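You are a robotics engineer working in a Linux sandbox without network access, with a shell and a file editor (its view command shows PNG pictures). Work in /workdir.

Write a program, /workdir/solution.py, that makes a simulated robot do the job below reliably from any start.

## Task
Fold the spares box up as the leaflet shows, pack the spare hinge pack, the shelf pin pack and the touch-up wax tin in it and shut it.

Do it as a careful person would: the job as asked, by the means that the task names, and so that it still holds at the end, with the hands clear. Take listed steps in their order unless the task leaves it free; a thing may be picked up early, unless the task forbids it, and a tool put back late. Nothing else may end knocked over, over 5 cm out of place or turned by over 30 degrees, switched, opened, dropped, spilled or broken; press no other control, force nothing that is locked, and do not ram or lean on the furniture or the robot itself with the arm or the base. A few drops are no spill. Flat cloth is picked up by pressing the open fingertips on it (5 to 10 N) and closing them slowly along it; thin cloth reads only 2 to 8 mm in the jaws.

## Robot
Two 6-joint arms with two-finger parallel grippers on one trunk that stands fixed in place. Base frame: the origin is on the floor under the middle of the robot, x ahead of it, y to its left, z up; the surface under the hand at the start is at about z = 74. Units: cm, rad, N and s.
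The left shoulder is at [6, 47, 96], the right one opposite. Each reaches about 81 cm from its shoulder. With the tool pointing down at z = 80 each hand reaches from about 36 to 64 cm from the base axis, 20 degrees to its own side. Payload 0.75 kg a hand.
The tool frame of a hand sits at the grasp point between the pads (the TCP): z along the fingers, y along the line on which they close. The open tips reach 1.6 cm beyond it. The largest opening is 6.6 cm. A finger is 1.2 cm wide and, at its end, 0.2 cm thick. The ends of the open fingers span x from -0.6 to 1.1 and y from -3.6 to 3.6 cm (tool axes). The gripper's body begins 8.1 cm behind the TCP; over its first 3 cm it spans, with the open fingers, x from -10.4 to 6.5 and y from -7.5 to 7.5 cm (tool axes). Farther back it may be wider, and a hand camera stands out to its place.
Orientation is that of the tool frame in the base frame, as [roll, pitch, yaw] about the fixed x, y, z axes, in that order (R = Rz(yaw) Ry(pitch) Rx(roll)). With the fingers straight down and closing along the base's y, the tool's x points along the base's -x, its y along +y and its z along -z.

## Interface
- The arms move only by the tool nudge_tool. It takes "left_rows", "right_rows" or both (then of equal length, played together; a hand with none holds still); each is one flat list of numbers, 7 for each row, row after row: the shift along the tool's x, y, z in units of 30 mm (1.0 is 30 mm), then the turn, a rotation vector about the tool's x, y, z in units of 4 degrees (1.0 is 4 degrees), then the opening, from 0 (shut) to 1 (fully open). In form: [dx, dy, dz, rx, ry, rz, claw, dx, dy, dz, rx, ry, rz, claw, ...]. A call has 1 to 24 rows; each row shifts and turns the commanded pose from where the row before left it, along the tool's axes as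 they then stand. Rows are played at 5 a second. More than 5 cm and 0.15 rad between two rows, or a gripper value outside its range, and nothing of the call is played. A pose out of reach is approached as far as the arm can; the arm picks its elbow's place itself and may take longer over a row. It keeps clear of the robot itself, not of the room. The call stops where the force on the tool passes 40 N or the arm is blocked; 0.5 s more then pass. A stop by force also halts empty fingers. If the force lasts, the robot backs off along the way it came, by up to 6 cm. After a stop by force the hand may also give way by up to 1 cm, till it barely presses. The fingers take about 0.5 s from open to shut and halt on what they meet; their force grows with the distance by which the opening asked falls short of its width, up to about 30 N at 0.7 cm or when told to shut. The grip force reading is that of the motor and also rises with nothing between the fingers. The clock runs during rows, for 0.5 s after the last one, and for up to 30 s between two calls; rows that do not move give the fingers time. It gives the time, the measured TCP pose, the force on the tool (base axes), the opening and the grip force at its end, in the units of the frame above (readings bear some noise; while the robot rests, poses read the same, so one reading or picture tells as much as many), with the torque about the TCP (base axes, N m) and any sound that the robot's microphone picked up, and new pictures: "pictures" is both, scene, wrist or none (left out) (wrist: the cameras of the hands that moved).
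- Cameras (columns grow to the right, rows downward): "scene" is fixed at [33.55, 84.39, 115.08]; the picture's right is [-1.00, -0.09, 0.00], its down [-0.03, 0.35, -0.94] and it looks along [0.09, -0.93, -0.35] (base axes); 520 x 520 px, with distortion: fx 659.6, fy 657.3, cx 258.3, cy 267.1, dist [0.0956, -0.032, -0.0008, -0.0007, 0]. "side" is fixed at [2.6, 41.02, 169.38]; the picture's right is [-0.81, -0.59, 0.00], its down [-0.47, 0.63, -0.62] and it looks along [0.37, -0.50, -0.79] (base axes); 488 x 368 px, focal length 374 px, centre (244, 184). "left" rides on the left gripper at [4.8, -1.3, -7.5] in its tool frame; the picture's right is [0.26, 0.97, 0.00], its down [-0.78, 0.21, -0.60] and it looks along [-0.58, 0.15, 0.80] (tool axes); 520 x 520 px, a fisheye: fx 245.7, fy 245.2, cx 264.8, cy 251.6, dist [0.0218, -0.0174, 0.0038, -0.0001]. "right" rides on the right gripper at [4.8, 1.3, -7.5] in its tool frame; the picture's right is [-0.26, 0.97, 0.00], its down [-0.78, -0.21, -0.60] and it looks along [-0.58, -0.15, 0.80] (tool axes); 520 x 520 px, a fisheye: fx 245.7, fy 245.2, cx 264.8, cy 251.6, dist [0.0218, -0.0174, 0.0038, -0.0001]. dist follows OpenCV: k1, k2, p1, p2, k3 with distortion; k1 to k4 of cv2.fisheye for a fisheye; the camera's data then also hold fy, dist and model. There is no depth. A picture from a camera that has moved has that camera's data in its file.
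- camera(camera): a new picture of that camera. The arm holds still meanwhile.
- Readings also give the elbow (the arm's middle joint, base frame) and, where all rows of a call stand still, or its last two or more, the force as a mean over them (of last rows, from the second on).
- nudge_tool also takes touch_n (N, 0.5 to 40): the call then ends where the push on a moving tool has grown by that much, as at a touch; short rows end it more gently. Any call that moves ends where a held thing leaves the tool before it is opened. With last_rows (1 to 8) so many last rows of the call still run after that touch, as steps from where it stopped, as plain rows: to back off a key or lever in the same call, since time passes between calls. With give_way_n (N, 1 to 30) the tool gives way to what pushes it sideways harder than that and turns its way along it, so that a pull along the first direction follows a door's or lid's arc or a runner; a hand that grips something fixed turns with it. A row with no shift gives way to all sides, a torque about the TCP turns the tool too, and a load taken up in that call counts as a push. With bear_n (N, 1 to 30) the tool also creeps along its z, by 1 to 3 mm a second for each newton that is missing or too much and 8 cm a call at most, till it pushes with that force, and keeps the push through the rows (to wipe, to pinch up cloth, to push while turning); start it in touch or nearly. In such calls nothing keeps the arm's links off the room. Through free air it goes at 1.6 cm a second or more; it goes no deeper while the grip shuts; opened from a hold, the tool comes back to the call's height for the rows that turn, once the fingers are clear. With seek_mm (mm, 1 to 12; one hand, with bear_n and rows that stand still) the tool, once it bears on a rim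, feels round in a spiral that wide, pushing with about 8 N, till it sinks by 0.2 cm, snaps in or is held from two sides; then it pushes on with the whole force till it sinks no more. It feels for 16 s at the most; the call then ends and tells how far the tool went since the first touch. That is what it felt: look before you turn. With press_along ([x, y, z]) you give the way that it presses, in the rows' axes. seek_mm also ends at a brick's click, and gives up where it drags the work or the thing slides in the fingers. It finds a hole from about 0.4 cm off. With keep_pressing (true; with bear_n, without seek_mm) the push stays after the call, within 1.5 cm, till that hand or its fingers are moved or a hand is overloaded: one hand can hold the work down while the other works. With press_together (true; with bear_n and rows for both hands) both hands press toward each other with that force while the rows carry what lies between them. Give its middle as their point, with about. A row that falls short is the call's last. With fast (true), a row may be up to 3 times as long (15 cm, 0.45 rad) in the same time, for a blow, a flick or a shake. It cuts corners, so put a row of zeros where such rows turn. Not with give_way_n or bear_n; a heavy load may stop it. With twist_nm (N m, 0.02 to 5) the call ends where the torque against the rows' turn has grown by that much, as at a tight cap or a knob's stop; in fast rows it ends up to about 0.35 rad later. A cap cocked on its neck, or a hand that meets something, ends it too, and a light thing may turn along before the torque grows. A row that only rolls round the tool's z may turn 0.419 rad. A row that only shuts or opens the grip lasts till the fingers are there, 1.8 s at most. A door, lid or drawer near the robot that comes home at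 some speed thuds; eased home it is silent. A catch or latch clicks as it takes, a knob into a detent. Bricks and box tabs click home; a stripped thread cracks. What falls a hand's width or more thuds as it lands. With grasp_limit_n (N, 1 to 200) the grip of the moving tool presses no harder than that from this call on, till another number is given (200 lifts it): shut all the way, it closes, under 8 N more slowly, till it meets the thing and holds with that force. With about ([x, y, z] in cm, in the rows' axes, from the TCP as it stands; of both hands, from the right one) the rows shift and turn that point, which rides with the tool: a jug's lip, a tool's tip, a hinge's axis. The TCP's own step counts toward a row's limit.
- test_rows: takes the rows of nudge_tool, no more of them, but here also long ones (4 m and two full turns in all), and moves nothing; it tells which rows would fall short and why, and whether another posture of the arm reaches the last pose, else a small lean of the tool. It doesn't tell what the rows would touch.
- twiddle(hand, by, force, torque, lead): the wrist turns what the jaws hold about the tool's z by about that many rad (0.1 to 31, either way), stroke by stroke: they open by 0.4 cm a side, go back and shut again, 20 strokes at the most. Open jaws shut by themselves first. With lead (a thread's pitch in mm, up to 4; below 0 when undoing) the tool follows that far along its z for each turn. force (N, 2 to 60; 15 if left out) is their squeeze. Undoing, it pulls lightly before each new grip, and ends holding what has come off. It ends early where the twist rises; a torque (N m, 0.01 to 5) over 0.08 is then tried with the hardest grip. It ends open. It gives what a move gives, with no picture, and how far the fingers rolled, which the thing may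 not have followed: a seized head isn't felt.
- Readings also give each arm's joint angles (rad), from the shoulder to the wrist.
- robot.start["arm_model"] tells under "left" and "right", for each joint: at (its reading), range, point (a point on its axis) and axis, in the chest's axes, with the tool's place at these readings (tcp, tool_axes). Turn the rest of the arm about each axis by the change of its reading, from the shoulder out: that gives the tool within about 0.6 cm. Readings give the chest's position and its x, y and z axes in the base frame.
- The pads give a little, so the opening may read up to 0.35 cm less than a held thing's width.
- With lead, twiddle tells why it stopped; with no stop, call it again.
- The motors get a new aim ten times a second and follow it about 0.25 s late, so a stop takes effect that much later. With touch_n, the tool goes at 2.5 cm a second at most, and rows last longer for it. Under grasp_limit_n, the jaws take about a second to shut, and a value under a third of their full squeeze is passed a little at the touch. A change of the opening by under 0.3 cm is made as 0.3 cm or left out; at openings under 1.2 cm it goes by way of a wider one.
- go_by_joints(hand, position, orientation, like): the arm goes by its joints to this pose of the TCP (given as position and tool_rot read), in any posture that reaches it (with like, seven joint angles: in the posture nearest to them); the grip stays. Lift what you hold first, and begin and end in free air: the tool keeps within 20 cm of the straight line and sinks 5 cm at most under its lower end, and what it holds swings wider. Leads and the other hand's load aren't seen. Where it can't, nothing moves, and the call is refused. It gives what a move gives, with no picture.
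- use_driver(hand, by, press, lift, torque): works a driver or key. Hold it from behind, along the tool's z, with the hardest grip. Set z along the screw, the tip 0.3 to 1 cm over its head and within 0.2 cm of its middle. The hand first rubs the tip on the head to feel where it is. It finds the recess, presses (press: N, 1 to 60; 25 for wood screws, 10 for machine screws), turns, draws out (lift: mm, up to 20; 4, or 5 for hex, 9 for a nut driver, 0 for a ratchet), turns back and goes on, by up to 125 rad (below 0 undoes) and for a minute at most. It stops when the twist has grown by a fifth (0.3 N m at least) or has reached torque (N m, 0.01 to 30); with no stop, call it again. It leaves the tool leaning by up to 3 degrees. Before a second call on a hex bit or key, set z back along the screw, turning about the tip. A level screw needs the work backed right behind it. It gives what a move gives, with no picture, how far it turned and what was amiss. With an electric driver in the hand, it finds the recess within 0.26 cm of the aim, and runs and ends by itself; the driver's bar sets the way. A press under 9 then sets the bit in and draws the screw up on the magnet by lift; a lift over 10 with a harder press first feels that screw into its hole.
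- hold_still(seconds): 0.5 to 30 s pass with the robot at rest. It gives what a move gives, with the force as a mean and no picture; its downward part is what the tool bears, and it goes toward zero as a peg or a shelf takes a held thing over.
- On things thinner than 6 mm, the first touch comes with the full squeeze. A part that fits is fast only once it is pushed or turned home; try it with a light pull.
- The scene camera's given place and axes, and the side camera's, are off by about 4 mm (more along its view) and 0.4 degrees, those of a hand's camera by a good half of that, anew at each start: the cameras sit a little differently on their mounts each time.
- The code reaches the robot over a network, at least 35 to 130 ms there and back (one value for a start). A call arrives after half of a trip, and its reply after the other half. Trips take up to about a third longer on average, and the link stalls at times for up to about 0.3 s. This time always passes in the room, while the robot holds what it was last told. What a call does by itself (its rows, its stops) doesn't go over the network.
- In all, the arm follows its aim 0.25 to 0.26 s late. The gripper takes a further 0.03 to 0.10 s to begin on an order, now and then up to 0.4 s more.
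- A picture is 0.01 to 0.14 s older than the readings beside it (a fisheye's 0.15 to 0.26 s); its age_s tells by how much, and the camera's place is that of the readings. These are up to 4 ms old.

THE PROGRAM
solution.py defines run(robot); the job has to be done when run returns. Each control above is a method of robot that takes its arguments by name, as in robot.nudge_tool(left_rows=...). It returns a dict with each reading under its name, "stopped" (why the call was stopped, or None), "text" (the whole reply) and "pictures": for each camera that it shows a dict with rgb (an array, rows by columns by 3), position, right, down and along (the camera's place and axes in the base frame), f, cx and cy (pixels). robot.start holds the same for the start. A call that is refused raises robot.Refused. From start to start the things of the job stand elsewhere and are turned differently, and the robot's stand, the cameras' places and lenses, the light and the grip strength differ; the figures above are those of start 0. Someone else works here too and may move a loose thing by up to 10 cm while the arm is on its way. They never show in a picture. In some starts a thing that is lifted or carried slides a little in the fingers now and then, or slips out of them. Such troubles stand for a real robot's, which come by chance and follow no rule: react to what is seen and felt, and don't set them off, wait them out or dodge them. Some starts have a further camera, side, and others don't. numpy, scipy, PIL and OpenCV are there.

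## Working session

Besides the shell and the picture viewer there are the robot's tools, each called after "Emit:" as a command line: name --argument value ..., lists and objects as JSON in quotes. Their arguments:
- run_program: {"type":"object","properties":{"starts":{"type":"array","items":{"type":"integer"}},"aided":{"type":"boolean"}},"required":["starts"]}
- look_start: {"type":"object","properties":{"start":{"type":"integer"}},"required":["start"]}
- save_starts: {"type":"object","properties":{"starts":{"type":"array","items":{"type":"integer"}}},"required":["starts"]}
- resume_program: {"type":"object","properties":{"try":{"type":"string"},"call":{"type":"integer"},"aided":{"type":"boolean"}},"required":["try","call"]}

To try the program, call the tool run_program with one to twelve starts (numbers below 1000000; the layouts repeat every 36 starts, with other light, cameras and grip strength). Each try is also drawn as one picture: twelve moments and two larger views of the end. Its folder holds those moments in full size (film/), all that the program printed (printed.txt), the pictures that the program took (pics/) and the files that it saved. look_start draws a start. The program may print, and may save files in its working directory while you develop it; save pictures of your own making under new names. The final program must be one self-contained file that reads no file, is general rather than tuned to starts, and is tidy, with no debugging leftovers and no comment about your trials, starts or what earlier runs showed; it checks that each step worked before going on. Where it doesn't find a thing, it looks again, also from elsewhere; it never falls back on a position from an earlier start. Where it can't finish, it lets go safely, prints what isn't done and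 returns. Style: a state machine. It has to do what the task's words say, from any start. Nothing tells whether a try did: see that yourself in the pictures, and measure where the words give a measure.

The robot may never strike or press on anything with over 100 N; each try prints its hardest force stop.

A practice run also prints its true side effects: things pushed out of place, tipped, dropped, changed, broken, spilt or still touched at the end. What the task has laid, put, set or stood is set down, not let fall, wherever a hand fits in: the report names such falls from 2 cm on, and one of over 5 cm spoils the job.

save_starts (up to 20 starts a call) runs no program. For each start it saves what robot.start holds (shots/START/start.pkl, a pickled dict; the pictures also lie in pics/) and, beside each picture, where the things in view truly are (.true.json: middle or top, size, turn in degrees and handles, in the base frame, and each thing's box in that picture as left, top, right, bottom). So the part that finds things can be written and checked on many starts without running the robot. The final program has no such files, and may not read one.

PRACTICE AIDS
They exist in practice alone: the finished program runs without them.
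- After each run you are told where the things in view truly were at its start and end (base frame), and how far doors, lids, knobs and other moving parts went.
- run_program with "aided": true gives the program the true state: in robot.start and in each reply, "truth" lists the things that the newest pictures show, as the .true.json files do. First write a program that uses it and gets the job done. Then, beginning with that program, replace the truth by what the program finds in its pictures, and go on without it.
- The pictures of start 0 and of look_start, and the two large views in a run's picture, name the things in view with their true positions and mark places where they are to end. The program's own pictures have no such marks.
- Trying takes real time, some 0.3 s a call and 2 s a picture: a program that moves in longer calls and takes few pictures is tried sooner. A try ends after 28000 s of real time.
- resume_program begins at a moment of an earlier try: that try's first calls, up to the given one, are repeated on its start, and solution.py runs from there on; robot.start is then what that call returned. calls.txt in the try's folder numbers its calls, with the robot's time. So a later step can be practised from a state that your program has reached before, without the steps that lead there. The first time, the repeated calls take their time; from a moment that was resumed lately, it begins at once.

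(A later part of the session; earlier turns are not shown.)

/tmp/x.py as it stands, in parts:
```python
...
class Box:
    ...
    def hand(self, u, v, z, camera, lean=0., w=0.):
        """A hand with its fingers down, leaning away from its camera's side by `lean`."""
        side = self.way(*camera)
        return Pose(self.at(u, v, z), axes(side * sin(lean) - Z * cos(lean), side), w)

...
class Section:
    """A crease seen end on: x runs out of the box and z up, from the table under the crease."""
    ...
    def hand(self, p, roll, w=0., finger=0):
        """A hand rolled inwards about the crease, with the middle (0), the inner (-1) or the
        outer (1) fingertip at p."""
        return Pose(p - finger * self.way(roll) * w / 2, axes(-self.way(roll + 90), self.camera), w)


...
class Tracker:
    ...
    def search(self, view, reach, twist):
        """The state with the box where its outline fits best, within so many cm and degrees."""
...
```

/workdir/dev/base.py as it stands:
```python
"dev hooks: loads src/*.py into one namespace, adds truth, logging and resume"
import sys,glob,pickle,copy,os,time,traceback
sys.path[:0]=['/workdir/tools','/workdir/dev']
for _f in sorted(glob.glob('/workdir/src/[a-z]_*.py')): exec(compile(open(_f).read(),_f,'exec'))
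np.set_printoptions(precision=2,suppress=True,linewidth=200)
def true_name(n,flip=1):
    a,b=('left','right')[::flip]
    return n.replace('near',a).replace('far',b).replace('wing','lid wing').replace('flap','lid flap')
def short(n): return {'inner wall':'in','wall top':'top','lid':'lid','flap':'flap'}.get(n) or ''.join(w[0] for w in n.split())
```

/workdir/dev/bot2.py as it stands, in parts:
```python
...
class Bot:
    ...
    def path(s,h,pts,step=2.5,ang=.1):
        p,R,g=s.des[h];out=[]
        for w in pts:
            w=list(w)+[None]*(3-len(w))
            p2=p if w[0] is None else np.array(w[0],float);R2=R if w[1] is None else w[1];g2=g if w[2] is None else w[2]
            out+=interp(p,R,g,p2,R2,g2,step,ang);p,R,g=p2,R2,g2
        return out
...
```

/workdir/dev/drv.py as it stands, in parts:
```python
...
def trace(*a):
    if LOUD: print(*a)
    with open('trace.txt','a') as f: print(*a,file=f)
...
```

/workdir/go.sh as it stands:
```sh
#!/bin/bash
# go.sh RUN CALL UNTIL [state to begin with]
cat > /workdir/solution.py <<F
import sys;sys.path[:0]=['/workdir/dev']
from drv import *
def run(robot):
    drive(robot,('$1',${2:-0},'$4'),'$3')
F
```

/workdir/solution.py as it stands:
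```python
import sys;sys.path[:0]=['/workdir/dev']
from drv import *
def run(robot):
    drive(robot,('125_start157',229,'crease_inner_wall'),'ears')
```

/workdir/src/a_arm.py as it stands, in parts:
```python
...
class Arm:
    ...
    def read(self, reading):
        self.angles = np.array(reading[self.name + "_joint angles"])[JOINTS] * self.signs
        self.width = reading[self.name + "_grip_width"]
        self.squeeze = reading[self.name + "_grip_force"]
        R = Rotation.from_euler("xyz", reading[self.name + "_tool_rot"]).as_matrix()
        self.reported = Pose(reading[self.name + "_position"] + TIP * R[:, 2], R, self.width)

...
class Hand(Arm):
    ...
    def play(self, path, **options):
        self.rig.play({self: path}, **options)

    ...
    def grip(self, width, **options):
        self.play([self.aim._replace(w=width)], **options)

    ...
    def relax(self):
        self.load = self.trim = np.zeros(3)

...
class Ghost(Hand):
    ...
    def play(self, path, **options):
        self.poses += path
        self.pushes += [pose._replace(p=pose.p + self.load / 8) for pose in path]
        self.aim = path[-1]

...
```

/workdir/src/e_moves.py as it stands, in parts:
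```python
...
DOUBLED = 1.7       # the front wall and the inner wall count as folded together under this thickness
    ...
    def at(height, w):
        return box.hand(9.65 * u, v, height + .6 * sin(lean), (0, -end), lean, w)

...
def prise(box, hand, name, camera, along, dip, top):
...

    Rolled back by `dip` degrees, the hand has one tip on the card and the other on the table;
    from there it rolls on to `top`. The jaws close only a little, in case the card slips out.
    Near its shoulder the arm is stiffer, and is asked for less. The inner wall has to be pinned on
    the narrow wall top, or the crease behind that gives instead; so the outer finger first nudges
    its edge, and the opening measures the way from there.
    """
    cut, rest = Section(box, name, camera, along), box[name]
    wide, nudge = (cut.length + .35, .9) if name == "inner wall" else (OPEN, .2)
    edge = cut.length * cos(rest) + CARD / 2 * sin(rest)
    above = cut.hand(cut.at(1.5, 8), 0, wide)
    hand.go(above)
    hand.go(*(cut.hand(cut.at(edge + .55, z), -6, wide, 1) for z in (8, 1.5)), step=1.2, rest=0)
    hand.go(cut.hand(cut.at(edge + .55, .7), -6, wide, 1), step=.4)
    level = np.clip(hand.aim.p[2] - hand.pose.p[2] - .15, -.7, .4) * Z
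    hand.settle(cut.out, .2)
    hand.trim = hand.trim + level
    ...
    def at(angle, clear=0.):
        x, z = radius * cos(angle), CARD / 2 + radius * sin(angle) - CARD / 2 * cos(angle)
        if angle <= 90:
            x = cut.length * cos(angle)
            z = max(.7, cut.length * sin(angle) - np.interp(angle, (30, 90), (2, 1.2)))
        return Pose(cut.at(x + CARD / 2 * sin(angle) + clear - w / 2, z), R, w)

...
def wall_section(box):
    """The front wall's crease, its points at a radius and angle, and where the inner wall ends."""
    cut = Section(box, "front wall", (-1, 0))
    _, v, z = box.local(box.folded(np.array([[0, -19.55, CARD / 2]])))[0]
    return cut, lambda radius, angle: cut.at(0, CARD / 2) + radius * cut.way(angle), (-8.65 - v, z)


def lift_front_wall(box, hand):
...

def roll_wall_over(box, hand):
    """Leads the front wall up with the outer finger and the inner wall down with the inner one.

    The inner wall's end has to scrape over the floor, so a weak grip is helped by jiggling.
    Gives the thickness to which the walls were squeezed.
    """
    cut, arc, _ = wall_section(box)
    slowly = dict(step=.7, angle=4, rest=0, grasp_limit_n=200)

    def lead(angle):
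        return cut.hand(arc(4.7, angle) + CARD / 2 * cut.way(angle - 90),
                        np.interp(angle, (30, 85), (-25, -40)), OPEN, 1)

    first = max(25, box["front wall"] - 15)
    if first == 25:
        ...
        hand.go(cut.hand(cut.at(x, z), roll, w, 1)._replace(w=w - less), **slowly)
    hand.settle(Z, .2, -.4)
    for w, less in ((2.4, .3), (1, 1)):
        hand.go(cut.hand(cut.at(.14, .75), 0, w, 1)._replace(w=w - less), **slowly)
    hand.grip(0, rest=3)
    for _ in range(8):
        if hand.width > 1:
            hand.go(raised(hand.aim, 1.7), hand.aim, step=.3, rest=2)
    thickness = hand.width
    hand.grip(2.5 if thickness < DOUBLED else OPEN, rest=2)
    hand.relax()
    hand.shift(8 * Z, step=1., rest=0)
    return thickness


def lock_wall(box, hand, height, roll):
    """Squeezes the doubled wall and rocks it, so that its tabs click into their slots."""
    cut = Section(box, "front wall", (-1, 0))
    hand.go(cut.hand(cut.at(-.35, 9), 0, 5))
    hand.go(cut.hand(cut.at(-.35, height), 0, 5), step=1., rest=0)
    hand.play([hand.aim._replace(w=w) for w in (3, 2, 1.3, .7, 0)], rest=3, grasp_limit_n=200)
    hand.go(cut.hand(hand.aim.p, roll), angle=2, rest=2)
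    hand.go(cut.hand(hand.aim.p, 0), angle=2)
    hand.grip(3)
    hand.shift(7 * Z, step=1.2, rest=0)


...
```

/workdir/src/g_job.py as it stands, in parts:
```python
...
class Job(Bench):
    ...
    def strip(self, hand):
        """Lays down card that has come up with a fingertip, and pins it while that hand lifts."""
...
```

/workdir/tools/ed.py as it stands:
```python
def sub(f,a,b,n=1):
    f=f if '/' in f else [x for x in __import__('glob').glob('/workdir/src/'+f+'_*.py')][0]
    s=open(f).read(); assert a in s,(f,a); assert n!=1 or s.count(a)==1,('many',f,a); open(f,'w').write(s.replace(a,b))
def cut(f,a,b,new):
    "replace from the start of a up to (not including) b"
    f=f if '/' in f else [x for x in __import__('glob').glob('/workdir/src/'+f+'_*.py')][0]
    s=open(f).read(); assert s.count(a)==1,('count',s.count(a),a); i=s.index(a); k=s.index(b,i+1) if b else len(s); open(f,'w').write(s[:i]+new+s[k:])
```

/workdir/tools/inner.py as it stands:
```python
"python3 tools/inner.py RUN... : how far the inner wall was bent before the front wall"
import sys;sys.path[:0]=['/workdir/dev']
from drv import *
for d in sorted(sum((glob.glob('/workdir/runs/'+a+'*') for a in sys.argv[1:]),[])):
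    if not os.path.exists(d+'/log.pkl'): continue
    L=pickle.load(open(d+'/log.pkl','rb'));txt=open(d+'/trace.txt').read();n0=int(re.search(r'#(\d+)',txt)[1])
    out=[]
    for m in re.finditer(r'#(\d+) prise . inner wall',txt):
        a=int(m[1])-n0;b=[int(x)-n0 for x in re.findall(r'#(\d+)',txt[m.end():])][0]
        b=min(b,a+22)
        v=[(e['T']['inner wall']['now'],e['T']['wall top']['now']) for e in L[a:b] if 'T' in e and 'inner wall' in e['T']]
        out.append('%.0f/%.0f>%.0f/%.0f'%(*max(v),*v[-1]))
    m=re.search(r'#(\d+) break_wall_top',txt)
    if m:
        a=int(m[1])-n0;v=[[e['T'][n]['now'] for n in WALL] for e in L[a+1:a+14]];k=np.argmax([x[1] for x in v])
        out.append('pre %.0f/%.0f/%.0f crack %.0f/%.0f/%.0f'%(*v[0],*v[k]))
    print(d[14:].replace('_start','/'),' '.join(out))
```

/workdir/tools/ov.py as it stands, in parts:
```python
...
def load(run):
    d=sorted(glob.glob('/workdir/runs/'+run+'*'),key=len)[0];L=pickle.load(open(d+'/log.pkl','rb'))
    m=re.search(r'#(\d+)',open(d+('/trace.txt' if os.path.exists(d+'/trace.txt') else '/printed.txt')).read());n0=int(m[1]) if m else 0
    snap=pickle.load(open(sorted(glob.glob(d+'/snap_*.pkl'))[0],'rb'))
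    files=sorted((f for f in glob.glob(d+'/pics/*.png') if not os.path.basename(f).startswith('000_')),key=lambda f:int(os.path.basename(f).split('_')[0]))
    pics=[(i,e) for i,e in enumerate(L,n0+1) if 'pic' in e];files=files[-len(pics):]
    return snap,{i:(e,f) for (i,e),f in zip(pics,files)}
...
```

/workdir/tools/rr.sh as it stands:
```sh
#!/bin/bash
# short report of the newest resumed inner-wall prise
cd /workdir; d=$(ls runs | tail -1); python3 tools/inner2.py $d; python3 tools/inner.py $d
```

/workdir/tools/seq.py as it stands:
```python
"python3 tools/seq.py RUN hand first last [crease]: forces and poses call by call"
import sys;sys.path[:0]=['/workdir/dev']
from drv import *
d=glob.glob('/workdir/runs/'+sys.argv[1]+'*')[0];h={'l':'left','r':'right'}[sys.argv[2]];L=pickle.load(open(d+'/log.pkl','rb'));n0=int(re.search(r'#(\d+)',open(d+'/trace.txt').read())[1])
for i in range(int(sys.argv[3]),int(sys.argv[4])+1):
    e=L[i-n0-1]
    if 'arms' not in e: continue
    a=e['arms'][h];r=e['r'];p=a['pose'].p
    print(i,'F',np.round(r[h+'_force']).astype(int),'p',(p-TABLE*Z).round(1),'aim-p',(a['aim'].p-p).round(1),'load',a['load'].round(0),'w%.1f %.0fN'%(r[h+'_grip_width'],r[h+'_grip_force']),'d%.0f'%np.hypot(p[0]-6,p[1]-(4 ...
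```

Emit:
resume_program --try "125_start157" --call 229 --aided true

```text
start 157: the program ran to its end; ended at 558 s after 45 calls; force stops 0; side effects: none; picture: runs/126_start157/film.png
truly, at the start (base frame, cm): spares box middle [43.3, -8.9, 74.1], turned 15.0 degrees; spare hinge pack middle [54.2, -34.3, 75.2], turned 38.0 degrees; spares box inside top [43.2, -8.7, 74.3], turned 15.0 degrees; shelf pin pack middle [30.1, -32.1, 75.1], turned 115.0 degrees; touch-up wax tin middle [41.2, 35.4, 75.2], turned 143.0 degrees; spares box lid middle [37.5, 12.5, 74.1], turned to 0.0 degrees (shut 90.0, open 0.0); spares box back wall middle [40.3, 2.1, 74.1], turned to -0.0 degrees (shut 90.0, open 0.0); spares box left lid wing middle [26.6, 9.9, 74.1], turned to 0.0 degrees (shut 90.0, open 0.0); spares box left back ear middle [28.5, -1.2, 74.1], turned to 0.0 degrees (shut 90.0, open 0.0); spares box lid flap middle [34.8, 22.5, 74.1], turned to 0.0 degrees (shut 90.0, open 0.0); spares box right lid wing middle [48.3, 15.7, 74.1], turned to 0.0 degrees (shut 90.0, open 0.0); spares box right back ear middle [52.2, 5.2, 74.1], turned to 0.0 degrees (shut 90.0, open 0.0); spares box left side middle [31.4, -12.1, 74.1], turned to 0.0 degrees (shut 90.0, open 0.0); spares box left front ear middle [34.3, -23.0, 74.1], turned to -0.0 degrees (shut 90.0, open 0.0); spares box right side middle [55.2, -5.7, 74.1], turned to 0.0 degrees (shut 90.0, open 0.0); spares box inner wall middle [47.8, -25.5, 74.1], turned to -0.0 degrees (shut 90.0, open 0.0)
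truly, at the end (base frame, cm): spares box middle [36.4, -5.1, 74.2], turned 0.0 degrees; spare hinge pack middle [54.2, -34.3, 75.2], turned 38.0 degrees; spares box inside top [36.4, -4.9, 74.3], turned 0.0 degrees; shelf pin pack middle [30.1, -32.1, 75.1], turned 115.0 degrees; touch-up wax tin middle [41.2, 35.4, 75.2], turned 143.0 degrees; spares box inner wall middle [36.3, -22.2, 75.1], turned to 22.5 degrees (shut 90.0, open 0.0); spares box wall top middle [36.3, -19.4, 74.2], turned to -0.2 degrees (shut 90.0, open 0.0); spares box front wall middle [36.4, -16.4, 74.2], turned to -0.2 degrees (shut 90.0, open 0.0); spares box right front ear middle [46.8, -16.3, 76.8], turned to -13.4 degrees (shut 90.0, open 0.0); spares box left front ear middle [25.3, -16.0, 76.8], turned to -29.0 degrees (shut 90.0, open 0.0); spares box left side middle [26.8, -5.1, 76.8], turned to 89.9 degrees (shut 90.0, open 0.0); spares box right side middle [46.2, -5.2, 76.8], turned to 87.4 degrees (shut 90.0, open 0.0); spares box lid flap middle [36.5, 27.4, 74.2], turned to 0.0 degrees (shut 90.0, open 0.0); spares box back wall middle [36.4, 6.2, 74.1], turned to 0.1 degrees (shut 90.0, open 0.0); spares box left back ear middle [25.4, 5.8, 76.8], turned to -29.1 degrees (shut 90.0, open 0.0); spares box right back ear middle [46.9, 6.0, 76.8], turned to -13.3 degrees (shut 90.0, open 0.0)
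truly, parts that move: spares box lid turns from 90 (shut) to 0 (open) degrees: 0 at the start, -0.2 to 0.1 on the way, 0 at the end; spares box back wall turns from 90 (shut) to 0 (open) degrees: -0 at the start, -0.2 to 0.1 on the way, 0.1 at the end; spares box left lid wing turns from 90 (shut) to 0 (open) degrees: 0 at the start, 0 to 0.1 on the way, 0.1 at the end; spares box left back ear turns from 90 (shut) to 0 (open) degrees: 0 at the start, -54.6 to 0.1 on the way, -29.1 at the end; spares box lid flap turns from 90 (shut) to 0 (open) degrees: 0 at the start, 0 to 0 on the way, 0 at the end; spares box right lid wing turns from 90 (shut) to 0 (open) degrees: 0 at the start, 0 to 0.1 on the way, 0.1 at the end; spares box right back ear turns from 90 (shut) to 0 (open) degrees: 0 at the start, -27.9 to 0.1 on the way, -13.3 at the end; spares box left side turns from 90 (shut) to 0 (open) degrees: 0 at the start, 0 to 153.6 on the way, 89.9 at the end
== crease_inner_wall #229 t=482 ns=90/89 nfe=-29/-29 nbe=-29/-29 fs=87/88 ffe=-14/-13 fbe=-30/-13 @34.5,-6.0,-6 e-0.4,0.1,0
#229 slide r [36. -6.  0.]
#242   look r 1p q0.80  @36.0,-6.1,-0 e-0.4,0.1,1
#242 prise r inner wall
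#258 prise r inner wall
END in=17/22 ns=90/90 nfe=-30/-29 nbe=-29/-29 fs=88/87 ffe=-14/-13 fbe=-30/-13 @36.1,-5.1,-0 e-0.3,-0.0,-0 274 43
END 274 43 gap 180
```

```bash
cd /workdir && tools/rr.sh; python3 tools/seq.py 126 r 246 260 "wall top" "inner wall"
```

```text
157 w5.30 pin5.17 z0.55 Fv -7 Fz  6 sq 1 | w5.21 pin5.17 z0.24 Fv -7 Fz 22 sq 9 | w4.76 pin4.99 z0.43 Fv-10 Fz 21 sq10 4/0 50/5
247 F [ 8  6 -6] p [ 35.9 -22.5   7.6] aim-p [-0.   0.1  0.4] load [0. 0. 0.] w5.3 0N d39 -0 -0 
248 F [3 0 5] p [ 35.7 -23.9   1.3] aim-p [0.2 0.1 0.4] load [0. 0. 0.] w5.3 0N d38 -0 -0 
249 F [1 1 5] p [ 35.6 -23.9   0.5] aim-p [0.3 0.2 0.5] load [0. 0. 0.] w5.3 0N d38 -0 -0 
250 F [-6 -6  6] p [ 35.8 -22.7   0.3] aim-p [ 0.1  0.4 -0. ] load [0. 0. 0.] w5.3 1N d38 -0 -0 
251 F [-8 -6 22] p [ 35.8 -22.7   0.3] aim-p [ 0.1  0.  -0. ] load [ -0.  -0. -25.] w5.2 9N d38 0 4 
252 F [ -9 -10  21] p [ 35.8 -21.7   2.3] aim-p [0.1 0.1 0.1] load [ -0.  -0. -25.] w4.8 10N d39 5 50 
253 F [6 5 9] p [ 35.8 -22.7   1.1] aim-p [ 0.1  0.2 -0.1] load [ -0.  -0. -25.] w4.8 9N d38 -1 22 
254 F [-10 -12  23] p [ 36.  -23.1   1.4] aim-p [-0.1  0.6 -0.4] load [0. 0. 0.] w6.3 0N d38 -2 17 
255 F [ 3  2 -7] p [ 35.8 -22.8   2.6] aim-p [0.1 0.3 0.4] load [0. 0. 0.] w6.5 0N d38 -1 17 
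256 F [10  7 -4] p [ 35.8 -22.6   7.7] aim-p [0.1 0.2 0.3] load [0. 0. 0.] w6.5 0N d39 -1 17 
257 F [ 9  8 -4] p [ 35.7 -22.6   7.7] aim-p [0.2 0.2 0.3] load [0. 0. 0.] w6.5 0N d38 -1 17 
259 F [-8 -6  1] p [ 36.  -21.5   7.6] aim-p [0.1 0.1 0.4] load [0. 0. 0.] w5.5 0N d39 -1 17 
260 F [-8 -5  1] p [ 36.  -21.5   7.6] aim-p [0.1 0.1 0.4] load [0. 0. 0.] w5.5 0N d39 -1 17 Traceback (most recent call last):
  File "/workdir/tools/inner.py", line 9, in <module>
    a=int(m[1])-n0;b=[int(x)-n0 for x in re.findall(r'#(\d+)',txt[m.end():])][0]
                     ~~~~~~~~~~~~~~~~~~~~~~~~~~~~~~~~~~~~~~~~~~~~~~~~~~~~~~~~^^^
IndexError: list index out of range
```

```bash
cd /workdir && cat > tools/rr.sh <<'E'
#!/bin/bash
# short report of the newest resumed inner-wall prise
cd /workdir; d=$(ls runs | tail -1); python3 tools/inner2.py $d
E
./go.sh 125_start161 219 ears crease_inner_wall
```

```text
(no output)
```

Emit:
resume_program --try "125_start161" --call 219 --aided true

```text
start 161: the program ran to its end; ended at 513 s after 32 calls; force stops 0; side effects: none; picture: runs/127_start161/film.png
truly, at the start (base frame, cm): spares box middle [41.3, -3.6, 74.1], turned -9.0 degrees; spare hinge pack middle [61.0, -34.5, 75.2], turned -5.0 degrees; spares box inside top [41.3, -3.5, 74.3], turned -9.0 degrees; shelf pin pack middle [45.0, -40.3, 75.1], turned -68.0 degrees; touch-up wax tin middle [36.6, 37.4, 75.2], turned -105.0 degrees; spares box inner wall middle [38.5, -20.7, 74.1], turned to -0.0 degrees (shut 90.0, open 0.0); spares box wall top middle [39.0, -17.8, 74.1], turned to -0.0 degrees (shut 90.0, open 0.0); spares box left back ear middle [30.9, 9.4, 74.1], turned to 0.0 degrees (shut 90.0, open 0.0); spares box front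 wall middle [39.5, -14.8, 74.1], turned to -0.0 degrees (shut 90.0, open 0.0); spares box back wall middle [43.1, 7.5, 74.1], turned to -0.0 degrees (shut 90.0, open 0.0); spares box left side middle [29.1, -1.7, 74.1], turned to 0.0 degrees (shut 90.0, open 0.0); spares box left front ear middle [27.4, -12.8, 74.1], turned to -0.0 degrees (shut 90.0, open 0.0); spares box left lid wing middle [33.7, 20.3, 74.1], turned to 0.0 degrees (shut 90.0, open 0.0); spares box right front ear middle [51.6, -16.7, 74.1], turned to -0.0 degrees (shut 90.0, open 0.0); spares box lid middle [44.8, 18.2, 74.1], turned to 0.0 degrees (shut 90.0, open 0.0); spares box right back ear middle [55.2, 5.5, 74.1], turned to 0.0 degrees (shut 90.0, open 0.0)
truly, at the end (base frame, cm): spares box middle [35.9, -5.3, 74.2], turned -10.0 degrees; spare hinge pack middle [61.0, -34.5, 75.2], turned -5.0 degrees; spares box inside top [35.9, -5.1, 74.3], turned -10.0 degrees; shelf pin pack middle [45.0, -40.3, 75.1], turned -68.0 degrees; touch-up wax tin middle [36.6, 37.4, 75.2], turned -105.0 degrees; spares box inner wall middle [32.8, -22.0, 75.3], turned to 25.3 degrees (shut 90.0, open 0.0); spares box wall top middle [33.3, -19.4, 74.2], turned to -0.3 degrees (shut 90.0, open 0.0); spares box front wall middle [33.8, -16.4, 74.2], turned to -0.0 degrees (shut 90.0, open 0.0); spares box right front ear middle [44.1, -18.2, 76.8], turned to -12.4 degrees (shut 90.0, open 0.0); spares box left front ear middle [22.7, -13.7, 76.8], turned to -38.3 degrees (shut 90.0, open 0.0); spares box left side middle [26.4, -3.6, 76.8], turned to 90.0 degrees (shut 90.0, open 0.0); spares box right side middle [45.5, -7.0, 76.8], turned to 86.9 degrees (shut 90.0, open 0.0); spares box back wall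 middle [37.9, 5.8, 74.2], turned to 0.0 degrees (shut 90.0, open 0.0); spares box lid flap middle [41.7, 26.7, 74.2], turned to 0.0 degrees (shut 90.0, open 0.0); spares box left back ear middle [26.5, 7.2, 76.8], turned to -38.6 degrees (shut 90.0, open 0.0); spares box right back ear middle [48.1, 3.8, 76.8], turned to -12.4 degrees (shut 90.0, open 0.0)
truly, parts that move: spares box inner wall turns from 90 (shut) to 0 (open) degrees: -0 at the start, -0 to 56.5 on the way, 25.3 at the end; spares box wall top turns from 90 (shut) to 0 (open) degrees: -0 at the start, -3.5 to 3.6 on the way, -0.3 at the end; spares box left back ear turns from 90 (shut) to 0 (open) degrees: 0 at the start, -69 to 0 on the way, -38.6 at the end; spares box front wall turns from 90 (shut) to 0 (open) degrees: -0 at the start, -1.5 to 0.2 on the way, -0 at the end; spares box back wall turns from 90 (shut) to 0 (open) degrees: -0 at the start, -0.1 to 0.1 on the way, 0 at the end; spares box left side turns from 90 (shut) to 0 (open) degrees: 0 at the start, 0 to 158 on the way, 90 at the end; spares box left front ear turns from 90 (shut) to 0 (open) degrees: -0 at the start, -69.1 to -0 on the way, -38.3 at the end; spares box left lid wing turns from 90 (shut) to 0 (open) degrees: 0 at the start, 0 to 0.3 on the way, 0.2 at the end
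== crease_inner_wall #219 t=456 ns=92/90 nfe=-39/-38 nbe=-38/-39 fs=87/87 ffe=-30/-12 fbe=-30/-12 @35.7,-6.2,-11 e-0.0,-0.1,0
#219 prise r inner wall
#236 prise r inner wall
END in=21/25 ns=92/90 nfe=-39/-38 nbe=-38/-39 fs=87/87 ffe=-19/-12 fbe=-30/-12 @35.7,-5.4,-10 e-0.2,-0.1,-0 251 41
END 251 41 gap 180
```

```bash
cd /workdir && tools/rr.sh; ./go.sh 125_start166 254 ears crease_inner_wall
```

```text
161 w5.55 pin4.57 z0.33 Fv-23 Fz 26 sq 8 | w4.60 pin4.36 z0.26 Fv -5 Fz 19 sq 9 | w4.60 pin4.69 z0.54 Fv-11 Fz 25 sq 9 5/-0 52/2
```

Emit:
resume_program --try "125_start166" --call 254 --aided true

```text
start 166: the program ran to its end; ended at 592 s after 32 calls; force stops 0; side effects: none; picture: runs/128_start166/film.png
truly, at the start (base frame, cm): spares box middle [32.3, 0.8, 74.1], turned 7.0 degrees; spare hinge pack middle [55.3, -32.1, 75.2], turned 63.0 degrees; spares box inside top [32.3, 0.9, 74.3], turned 7.0 degrees; shelf pin pack middle [36.8, -28.2, 75.1], turned 85.0 degrees; touch-up wax tin middle [47.7, 35.8, 75.2], turned 12.0 degrees; spares box back wall middle [30.8, 12.0, 74.1], turned to -0.0 degrees (shut 90.0, open 0.0); spares box right back ear middle [43.1, 13.5, 74.1], turned to 0.0 degrees (shut 90.0, open 0.0); spares box lid middle [29.5, 22.7, 74.1], turned to 0.0 degrees (shut 90.0, open 0.0); spares box right side middle [44.5, 2.3, 74.1], turned to 0.0 degrees (shut 90.0, open 0.0); spares box left back ear middle [18.7, 10.4, 74.1], turned to 0.0 degrees (shut 90.0, open 0.0); spares box right lid wing middle [40.6, 24.5, 74.1], turned to 0.0 degrees (shut 90.0, open 0.0); spares box left side middle [20.1, -0.8, 74.1], turned to 0.0 degrees (shut 90.0, open 0.0); spares box left lid wing middle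 [18.3, 21.6, 74.1], turned to 0.0 degrees (shut 90.0, open 0.0); spares box inner wall middle [34.5, -16.3, 74.1], turned to -0.0 degrees (shut 90.0, open 0.0); spares box front wall middle [33.7, -10.5, 74.1], turned to -0.0 degrees (shut 90.0, open 0.0); spares box wall top middle [34.1, -13.4, 74.1], turned to -0.0 degrees (shut 90.0, open 0.0)
truly, at the end (base frame, cm): spares box middle [41.8, -4.2, 74.2], turned 1.0 degrees; spare hinge pack middle [55.3, -32.1, 75.2], turned 63.0 degrees; spares box inside top [41.7, -4.0, 74.3], turned 1.0 degrees; shelf pin pack middle [35.6, -50.7, 75.1], turned 85.0 degrees; touch-up wax tin middle [47.7, 35.8, 75.2], turned 12.0 degrees; spares box inner wall middle [42.2, -21.1, 75.4], turned to 28.1 degrees (shut 90.0, open 0.0); spares box wall top middle [42.1, -18.5, 74.2], turned to -0.2 degrees (shut 90.0, open 0.0); spares box front wall middle [42.0, -15.5, 74.2], turned to -0.1 degrees (shut 90.0, open 0.0); spares box right front ear middle [52.5, -15.1, 76.8], turned to -13.1 degrees (shut 90.0, open 0.0); spares box left front ear middle [31.0, -15.3, 76.8], turned to -28.7 degrees (shut 90.0, open 0.0); spares box left side middle [32.2, -4.4, 76.8], turned to 91.4 degrees (shut 90.0, open 0.0); spares box right side middle [51.5, -3.9, 76.8], turned to 87.2 degrees (shut 90.0, open 0.0); spares box lid flap middle [41.0, 28.3, 74.2], turned to 0.0 degrees (shut 90.0, open 0.0); spares box back wall middle [41.5, 7.1, 74.1], turned to 0.0 degrees (shut 90.0, open 0.0); spares box left back ear middle [30.5, 6.4, 76.8], turned to -28.7 degrees (shut 90.0, open 0.0); spares box right back ear middle [51.9, 7.2, 76.8], turned to -13.1 degrees (shut 90.0, open 0.0)
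truly, parts that move: spares box back wall turns from 90 (shut) to 0 (open) degrees: -0 at the start, -0 to 0.1 on the way, 0 at the end; spares box right back ear turns from 90 (shut) to 0 (open) degrees: 0 at the start, -27.9 to 0.1 on the way, -13.1 at the end; spares box lid turns from 90 (shut) to 0 (open) degrees: 0 at the start, -0.1 to 0 on the way, -0 at the end; spares box right side turns from 90 (shut) to 0 (open) degrees: 0 at the start, 0 to 146.9 on the way, 87.2 at the end; spares box left back ear turns from 90 (shut) to 0 (open) degrees: 0 at the start, -54 to 0.2 on the way, -28.7 at the end; spares box right lid wing turns from 90 (shut) to 0 (open) degrees: 0 at the start, 0 to 0.2 on the way, 0.2 at the end; spares box left side turns from 90 (shut) to 0 (open) degrees: 0 at the start, 0 to 153.4 on the way, 91.4 at the end; spares box left lid wing turns from 90 (shut) to 0 (open) degrees: 0 at the start, 0 to 0.1 on the way, 0.1 at the end
== crease_inner_wall #254 t=531 ns=92/92 nfe=-30/-29 nbe=-30/-29 fs=88/87 ffe=-13/-13 fbe=-13/-13 @41.7,-6.0,1 e0.1,-0.1,0
#254 prise r inner wall
#271 prise r inner wall
END in=24/28 ns=92/91 nfe=-30/-29 nbe=-30/-29 fs=89/87 ffe=-13/-13 fbe=-13/-13 @41.9,-4.2,1 e0.1,-0.0,0 286 46
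END 286 46 gap 180
```

```bash
cd /workdir && tools/rr.sh
```

```text
166 w5.41 pin5.31 z0.56 Fv -6 Fz  4 sq 0 | w5.34 pin5.18 z0.31 Fv -5 Fz 21 sq 8 | w4.76 pin4.80 z0.48 Fv-10 Fz 23 sq 7 4/1 50/4
```

```bash
cd /workdir && PYTHONPATH=tools python3 - <<'E'
from ed import *
sub('e','(cut.length + .35, .9) if','(cut.length + .35, .65) if')
E
python3 - <<'E'
import sys;sys.path[:0]=['/workdir/dev']
from drv import *
for d in sorted(sum((glob.glob('/workdir/runs/'+a+'*') for a in ('098','105','109','120','125')),[])):
    L=pickle.load(open(d+'/log.pkl','rb'));txt=open(d+'/trace.txt').read();n0=int(re.search(r'#(\d+)',txt)[1])
    for m in re.finditer(r'#(\d+) roll_wall_over (.)',txt):
        a=int(m[1])-n0;h={'l':'left','r':'right'}[m[2]]
        nxt=re.search(r'#(\d+) (lock_wall|FAULT)|== back_wall #(\d+)',txt[m.end():]);b=int(nxt[1] or nxt[3])-n0
        E=[e for e in L[a:b] if 'arms' in e];sq=[i for i,e in enumerate(E) if e['arms'][h]['aim'].w==0]
        if not sq: continue
        cl=lambda es:sum(''.join(re.findall('heard:.*',e['r']['text'])).count('click') for e in es)
        e=E[sq[-1]]
        print(d[-3:].strip('t'),len(sq),'clicks',cl(E[:sq[-1]+1]),cl(E),'w%.2f'%e['r'][h+'_grip_width'],[round(e['T'][n]['now']) for n in WALL],[round(E[-1]['T'][n]['now']) for n in WALL],nxt[2] or '')
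E
```

```text
100 2 clicks 0 0 w0.83 [90, 71, 109] [90, 70, 108] lock_wall
101 2 clicks 0 0 w0.83 [90, 71, 110] [90, 70, 108] lock_wall
102 2 clicks 0 2 w0.82 [90, 71, 109] [90, 81, 98] 
103 2 clicks 0 0 w0.83 [90, 71, 109] [90, 70, 108] lock_wall
104 2 clicks 0 0 w0.84 [90, 71, 109] [90, 70, 109] lock_wall
105 2 clicks 0 2 w0.81 [90, 71, 109] [90, 81, 98] 
106 10 clicks 0 0 w2.16 [90, 34, 127] [91, 31, 132] FAULT
107 2 clicks 0 0 w0.84 [90, 71, 109] [90, 70, 109] lock_wall
96 3 clicks 0 2 w0.83 [90, 71, 109] [90, 81, 98] 
97 2 clicks 0 2 w0.82 [90, 70, 110] [90, 81, 98] 
98 2 clicks 0 0 w0.81 [90, 71, 109] [90, 70, 109] lock_wall
99 2 clicks 0 0 w0.84 [90, 71, 109] [90, 70, 108] lock_wall
108 2 clicks 0 2 w0.83 [90, 75, 106] [90, 81, 98] 
109 3 clicks 0 2 w0.86 [90, 75, 106] [90, 82, 98] 
110 2 clicks 0 0 w0.84 [90, 71, 109] [90, 70, 109] lock_wall
111 4 clicks 0 0 w0.85 [90, 72, 109] [90, 70, 108] lock_wall
111 2 clicks 0 0 w0.85 [90, 70, 110] [90, 70, 109] lock_wall
112 2 clicks 0 0 w0.84 [90, 71, 110] [90, 70, 109] lock_wall
113 2 clicks 0 0 w0.82 [90, 70, 110] [90, 70, 109] lock_wall
114 2 clicks 0 2 w0.84 [90, 71, 109] [90, 80, 99] 
115 2 clicks 0 0 w0.81 [90, 71, 110] [90, 70, 109] lock_wall
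116 2 clicks 0 0 w0.83 [90, 70, 110] [90, 70, 109] lock_wall
117 3 clicks 2 2 w0.86 [90, 80, 100] [90, 80, 99] 
118 2 clicks 0 2 w0.82 [90, 72, 108] [90, 81, 98] 
119 2 clicks 0 0 w0.85 [90, 71, 109] [90, 70, 109] lock_wall
132 3 clicks 0 0 w0.84 [90, 71, 110] [90, 70, 109] lock_wall
133 3 clicks 0 2 w0.86 [90, 72, 108] [90, 81, 98] 
134 2 clicks 0 0 w0.84 [90, 71, 110] [90, 70, 109] lock_wall
135 3 clicks 0 2 w0.85 [90, 74, 106] [90, 80, 99] 
136 2 clicks 0 0 w0.84 [90, 71, 109] [90, 70, 109] lock_wall
137 2 clicks 0 0 w0.85 [90, 71, 109] [90, 80, 100] lock_wall
138 3 clicks 0 2 w0.83 [90, 72, 108] [90, 80, 99] 
139 10 clicks 0 0 w3.68 [83, 8, 120] [47, 11, 71] FAULT
139 10 clicks 0 0 w2.10 [90, 28, 134] [52, 13, 79] FAULT
139 10 clicks 0 0 w2.11 [90, 28, 133] [52, 13, 80] FAULT
139 10 clicks 0 0 w2.10 [90, 28, 134] [52, 13, 80] FAULT
139 10 clicks 0 0 w2.09 [90, 28, 134] [52, 13, 80] FAULT
139 10 clicks 0 0 w2.09 [90, 28, 133] [52, 13, 81] FAULT
140 2 clicks 0 2 w0.82 [90, 71, 109] [90, 80, 99] 
141 2 clicks 0 0 w0.81 [90, 70, 110] [90, 70, 109] lock_wall
142 2 clicks 0 2 w0.82 [90, 71, 109] [90, 81, 98] 
143 3 clicks 0 2 w0.84 [90, 72, 108] [90, 80, 99] 
144 2 clicks 0 0 w0.82 [90, 71, 109] [90, 70, 109] lock_wall
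145 4 clicks 0 2 w0.86 [90, 76, 105] [90, 81, 98] 
146 2 clicks 0 2 w0.84 [90, 71, 109] [90, 81, 98] 
147 2 clicks 0 0 w0.83 [90, 71, 109] [90, 70, 109] lock_wall
148 2 clicks 0 0 w0.83 [90, 71, 109] [90, 70, 109] lock_wall
149 2 clicks 0 0 w0.82 [90, 71, 109] [90, 70, 109] lock_wall
150 5 clicks 0 2 w0.85 [90, 72, 108] [90, 81, 98] 
151 2 clicks 0 0 w0.81 [90, 71, 110] [90, 70, 108] lock_wall
152 2 clicks 0 0 w0.82 [90, 71, 109] [90, 70, 109] lock_wall
153 2 clicks 0 0 w0.83 [90, 71, 109] [90, 70, 109] lock_wall
154 2 clicks 0 2 w0.84 [90, 71, 109] [90, 81, 98] 
155 2 clicks 0 0 w0.82 [90, 71, 109] [90, 70, 108] lock_wall
156 4 clicks 0 2 w0.85 [90, 73, 107] [90, 81, 98] 
157 10 clicks 0 0 w2.13 [90, 31, 130] [52, 35, 78] FAULT
157 2 clicks 0 0 w0.81 [90, 62, 117] [52, 38, 78] lock_wall
157 2 clicks 0 0 w0.81 [90, 63, 116] [52, 38, 78] lock_wall
157 2 clicks 0 0 w0.81 [90, 62, 118] [52, 38, 78] lock_wall
158 2 clicks 0 2 w0.82 [90, 71, 110] [90, 82, 98] 
159 3 clicks 0 0 w0.85 [90, 71, 109] [90, 70, 109] lock_wall
160 2 clicks 0 2 w0.84 [90, 71, 109] [90, 81, 98] 
161 2 clicks 0 2 w0.84 [90, 72, 108] [90, 81, 98] 
162 2 clicks 0 0 w0.84 [90, 71, 110] [90, 70, 109] lock_wall
163 2 clicks 0 0 w0.83 [90, 71, 109] [90, 70, 109] lock_wall
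164 2 clicks 0 0 w0.82 [90, 71, 110] [90, 70, 108] lock_wall
165 3 clicks 0 2 w0.87 [90, 75, 105] [90, 80, 99] 
166 2 clicks 0 2 w0.83 [90, 71, 109] [90, 81, 98] 
167 2 clicks 0 0 w0.84 [90, 71, 110] [90, 70, 108] lock_wall
```

```bash
cd /workdir && cp src/e_moves.py /tmp/e_before_rock.py && cp src/g_job.py /tmp/g_before_rock.py && PYTHONPATH=tools python3 - <<'E'
from ed import *
sub('e','''def roll_wall_over(box, hand):
    """Leads the front wall up with the outer finger and the inner wall down with the inner one.

    The inner wall's end has to scrape over the floor, so a weak grip is helped by jiggling.
    Gives the thickness to which the walls were squeezed.
    """
''','''def rock_wall(cut, hand, height, roll):
    """With the jaws astride the doubled wall, squeezes and rocks it, so that its tabs click into their slots."""
    hand.go(cut.hand(cut.at(-.35, height), 0, hand.aim.w), step=1., rest=0)
    hand.play([hand.aim._replace(w=w) for w in (3, 2, 1.3, .7, 0) if w < hand.aim.w], rest=3, grasp_limit_n=200)
    hand.go(cut.hand(hand.aim.p, roll), angle=2, rest=2)
    hand.go(cut.hand(hand.aim.p, 0), angle=2)


def roll_wall_over(box, hand):
    """Leads the front wall up with the outer finger and the inner wall down with the inner one.

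    The inner wall's end has to scrape over the floor, so a weak grip is helped by jiggling. A wall
    that has sprung open before is locked at once. Gives the thickness to which the walls were squeezed.
    """
''')
sub('e','''    thickness = hand.width
    hand.grip(2.5 if''','''    thickness = hand.width
    if thickness < DOUBLED and first > 25:
        hand.grip(1.4, rest=2)
        hand.relax()
        rock_wall(cut, hand, 3, 16)
    hand.grip(2.5 if''')
sub('e','''    """Squeezes the doubled wall and rocks it, so that its tabs click into their slots."""
    cut = Section(box, "front wall", (-1, 0))
    hand.go(cut.hand(cut.at(-.35, 9), 0, 5))
    hand.go(cut.hand(cut.at(-.35, height), 0, 5), step=1., rest=0)
    hand.play([hand.aim._replace(w=w) for w in (3, 2, 1.3, .7, 0)], rest=3, grasp_limit_n=200)
    hand.go(cut.hand(hand.aim.p, roll), angle=2, rest=2)
    hand.go(cut.hand(hand.aim.p, 0), angle=2)
    hand.grip(3)
''','''    cut = Section(box, "front wall", (-1, 0))
    hand.go(cut.hand(cut.at(-.35, 9), 0, 5))
    rock_wall(cut, hand, height, roll)
    hand.grip(3)
''')
E
./go.sh 125_start157 493 back_wall front_wall
```

```text
(no output)
```

Emit:
resume_program --try "125_start157" --call 493 --aided true

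```text
start 157: the program ran to its end; ended at 1602 s after 246 calls; force stops 6, the hardest at 51 N; side effects: none; picture: runs/129_start157/film.png
truly, at the start (base frame, cm): spares box middle [43.3, -8.9, 74.1], turned 15.0 degrees; spare hinge pack middle [54.2, -34.3, 75.2], turned 38.0 degrees; spares box inside top [43.2, -8.7, 74.3], turned 15.0 degrees; shelf pin pack middle [30.1, -32.1, 75.1], turned 115.0 degrees; touch-up wax tin middle [41.2, 35.4, 75.2], turned 143.0 degrees; spares box lid middle [37.5, 12.5, 74.1], turned to 0.0 degrees (shut 90.0, open 0.0); spares box back wall middle [40.3, 2.1, 74.1], turned to -0.0 degrees (shut 90.0, open 0.0); spares box left lid wing middle [26.6, 9.9, 74.1], turned to 0.0 degrees (shut 90.0, open 0.0); spares box left back ear middle [28.5, -1.2, 74.1], turned to 0.0 degrees (shut 90.0, open 0.0); spares box lid flap middle [34.8, 22.5, 74.1], turned to 0.0 degrees (shut 90.0, open 0.0); spares box right lid wing middle [48.3, 15.7, 74.1], turned to 0.0 degrees (shut 90.0, open 0.0); spares box right back ear middle [52.2, 5.2, 74.1], turned to 0.0 degrees (shut 90.0, open 0.0); spares box left side middle [31.4, -12.1, 74.1], turned to 0.0 degrees (shut 90.0, open 0.0); spares box left front ear middle [34.3, -23.0, 74.1], turned to -0.0 degrees (shut 90.0, open 0.0); spares box right side middle [55.2, -5.7, 74.1], turned to 0.0 degrees (shut 90.0, open 0.0); spares box inner wall middle [47.8, -25.5, 74.1], turned to -0.0 degrees (shut 90.0, open 0.0)
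truly, at the end (base frame, cm): spares box middle [40.9, -7.4, 74.1], turned 5.0 degrees; spare hinge pack middle [54.2, -34.3, 75.2], turned 38.0 degrees; spares box inside top [40.8, -7.2, 74.3], turned 5.0 degrees; shelf pin pack middle [30.1, -32.1, 75.1], turned 115.0 degrees; touch-up wax tin middle [41.2, 35.4, 75.2], turned 143.0 degrees; spares box lid flap middle [37.8, 24.9, 74.2], turned to 0.3 degrees (shut 90.0, open 0.0); spares box wall top middle [42.1, -20.4, 77.5], turned to 37.0 degrees (shut 90.0, open 0.0); spares box inner wall middle [41.9, -18.2, 79.1], turned to 80.0 degrees (shut 90.0, open 0.0); spares box left front ear middle [35.0, -16.5, 76.8], turned to 87.2 degrees (shut 90.0, open 0.0); spares box front wall middle [41.9, -18.2, 75.7], turned to 35.2 degrees (shut 90.0, open 0.0); spares box left lid wing middle [27.5, 13.9, 74.2], turned to 0.3 degrees (shut 90.0, open 0.0); spares box lid middle [38.8, 14.6, 74.2], turned to -2.0 degrees (shut 90.0, open 0.0); spares box right front ear middle [48.4, -15.2, 76.9], turned to 86.5 degrees (shut 90.0, open 0.0); spares box left side middle [31.3, -8.3, 76.8], turned to 90.9 degrees (shut 90.0, open 0.0); spares box right lid wing middle [49.9, 16.0, 74.3], turned to 0.9 degrees (shut 90.0, open 0.0); spares box back wall middle [39.8, 3.9, 74.2], turned to 1.6 degrees (shut 90.0, open 0.0)
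truly, parts that move: spares box lid turns from 90 (shut) to 0 (open) degrees: 0 at the start, -2 to 2.1 on the way, -2 at the end; spares box back wall turns from 90 (shut) to 0 (open) degrees: -0 at the start, -0.6 to 16.5 on the way, 1.6 at the end; spares box left lid wing turns from 90 (shut) to 0 (open) degrees: 0 at the start, 0 to 0.4 on the way, 0.3 at the end; spares box left back ear turns from 90 (shut) to 0 (open) degrees: 0 at the start, -29.1 to 144.1 on the way, 85.4 at the end; spares box lid flap turns from 90 (shut) to 0 (open) degrees: 0 at the start, 0 to 0.4 on the way, 0.3 at the end; spares box right lid wing turns from 90 (shut) to 0 (open) degrees: 0 at the start, 0 to 1.2 on the way, 0.9 at the end; spares box right back ear turns from 90 (shut) to 0 (open) degrees: 0 at the start, -13.4 to 145.7 on the way, 86.2 at the end; spares box left side turns from 90 (shut) to 0 (open) degrees: 0 at the start, 0 to 91.6 on the way, 90.9 at the end
ront_wall: stopped in row 12 (right hand): the force on the tool passed its limit at 51 N (the readings are from after the stop); the commanded pose is now the measured one
== recover #671 t=1458 fw=36/34 top=57/44 in=64/83 bw=3/2 lid=-3/-2 ns=91/91 nfe=88/89 nbe=85/85 fs=88/91 ffe=87/90 fbe=86/86 @40.3,-7.9,4 e-0.3,-0.2,-0
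#681   look l 1p q0.76  @40.3,-7.7,4 e-0.3,0.0,0
#686   look r 1p q0.89 fw=37/35 @40.3,-7.7,4 e-0.3,0.0,0
== front_wall #686 t=1489 fw=37/35 top=55/37 in=61/80 bw=3/2 lid=-3/-2? ns=91/91 nfe=88/87 nbe=85/85 fs=88/88 ffe=87/86 fbe=86/86 @40.3,-7.7,4 e-0.3,0.0,0
#686 press l
#696 roll_wall_over r
#701 FAULT stopped in row 12 (right hand): the force on the tool passed its limit at 42 N (the readings are from after the stop); the commanded pose is now the m ['front_wall:243', 'perform:44', 'perform:230', 'roll_wall_over:230', 'go:263', 'play:260', 'play:376']
front_wall: stopped in row 12 (right hand): the force on the tool passed its limit at 42 N (the readings are from after the stop); the commanded pose is now the measured one
== recover #701 t=1521 fw=36/35 top=57/41 in=64/86 bw=3/2 lid=-3/-2 ns=91/91 nfe=88/89 nbe=85/85 fs=88/91 ffe=87/90 fbe=86/86 @40.3,-7.8,4 e-0.4,-0.4,-1
#711   look l 1p q0.75  @40.5,-7.5,5 e-0.2,0.0,0
#716   look r 1p q0.89 fw=36/35 @40.5,-7.5,5 e-0.2,0.0,0
== front_wall #716 t=1552 fw=36/35 top=54/37 in=61/80 bw=3/2 lid=-3/-2? ns=91/91 nfe=88/87 nbe=85/85 fs=88/88 ffe=87/86 fbe=86/86 @40.5,-7.5,5 e-0.2,0.0,0
#716 press l
#726 roll_wall_over r
#731 FAULT stopped in row 13 (right hand): the force on the tool passed its limit at 47 N (the readings are from after the stop); the commanded pose is now the m ['front_wall:243', 'perform:44', 'perform:230', 'roll_wall_over:230', 'go:263', 'play:260', 'play:376']
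front_wall: stopped in row 13 (right hand): the force on the tool passed its limit at 47 N (the readings are from after the stop); the commanded pose is now the measured one
== recover #731 t=1585 fw=36/34 top=56/43 in=64/84 bw=3/2 lid=-3/-2 ns=91/91 nfe=88/89 nbe=85/85 fs=88/91 ffe=87/90 fbe=86/86 @40.5,-7.6,5 e-0.3,-0.2,-0
== give_up #737 t=1593 fw=36/35 top=56/37 in=64/80 bw=3/2 lid=-3/-2 ns=91/91 nfe=88/87 nbe=85/85 fs=88/88 ffe=87/86 fbe=86/86 @40.5,-7.6,5 e-0.4,-0.2,-0
Not done: front wall, back wall, lid flaps, pack, lift lid, shut, tuck, check
END fw=36/35 top=56/37 in=64/80 bw=3/2 lid=-3/-2 ns=91/91 nfe=88/87 nbe=85/85? fs=88/88? ffe=87/86 fbe=86/86? @40.5,-7.6,5 e-0.4,-0.2,-0 739 108
END 739 108 gap 180
```

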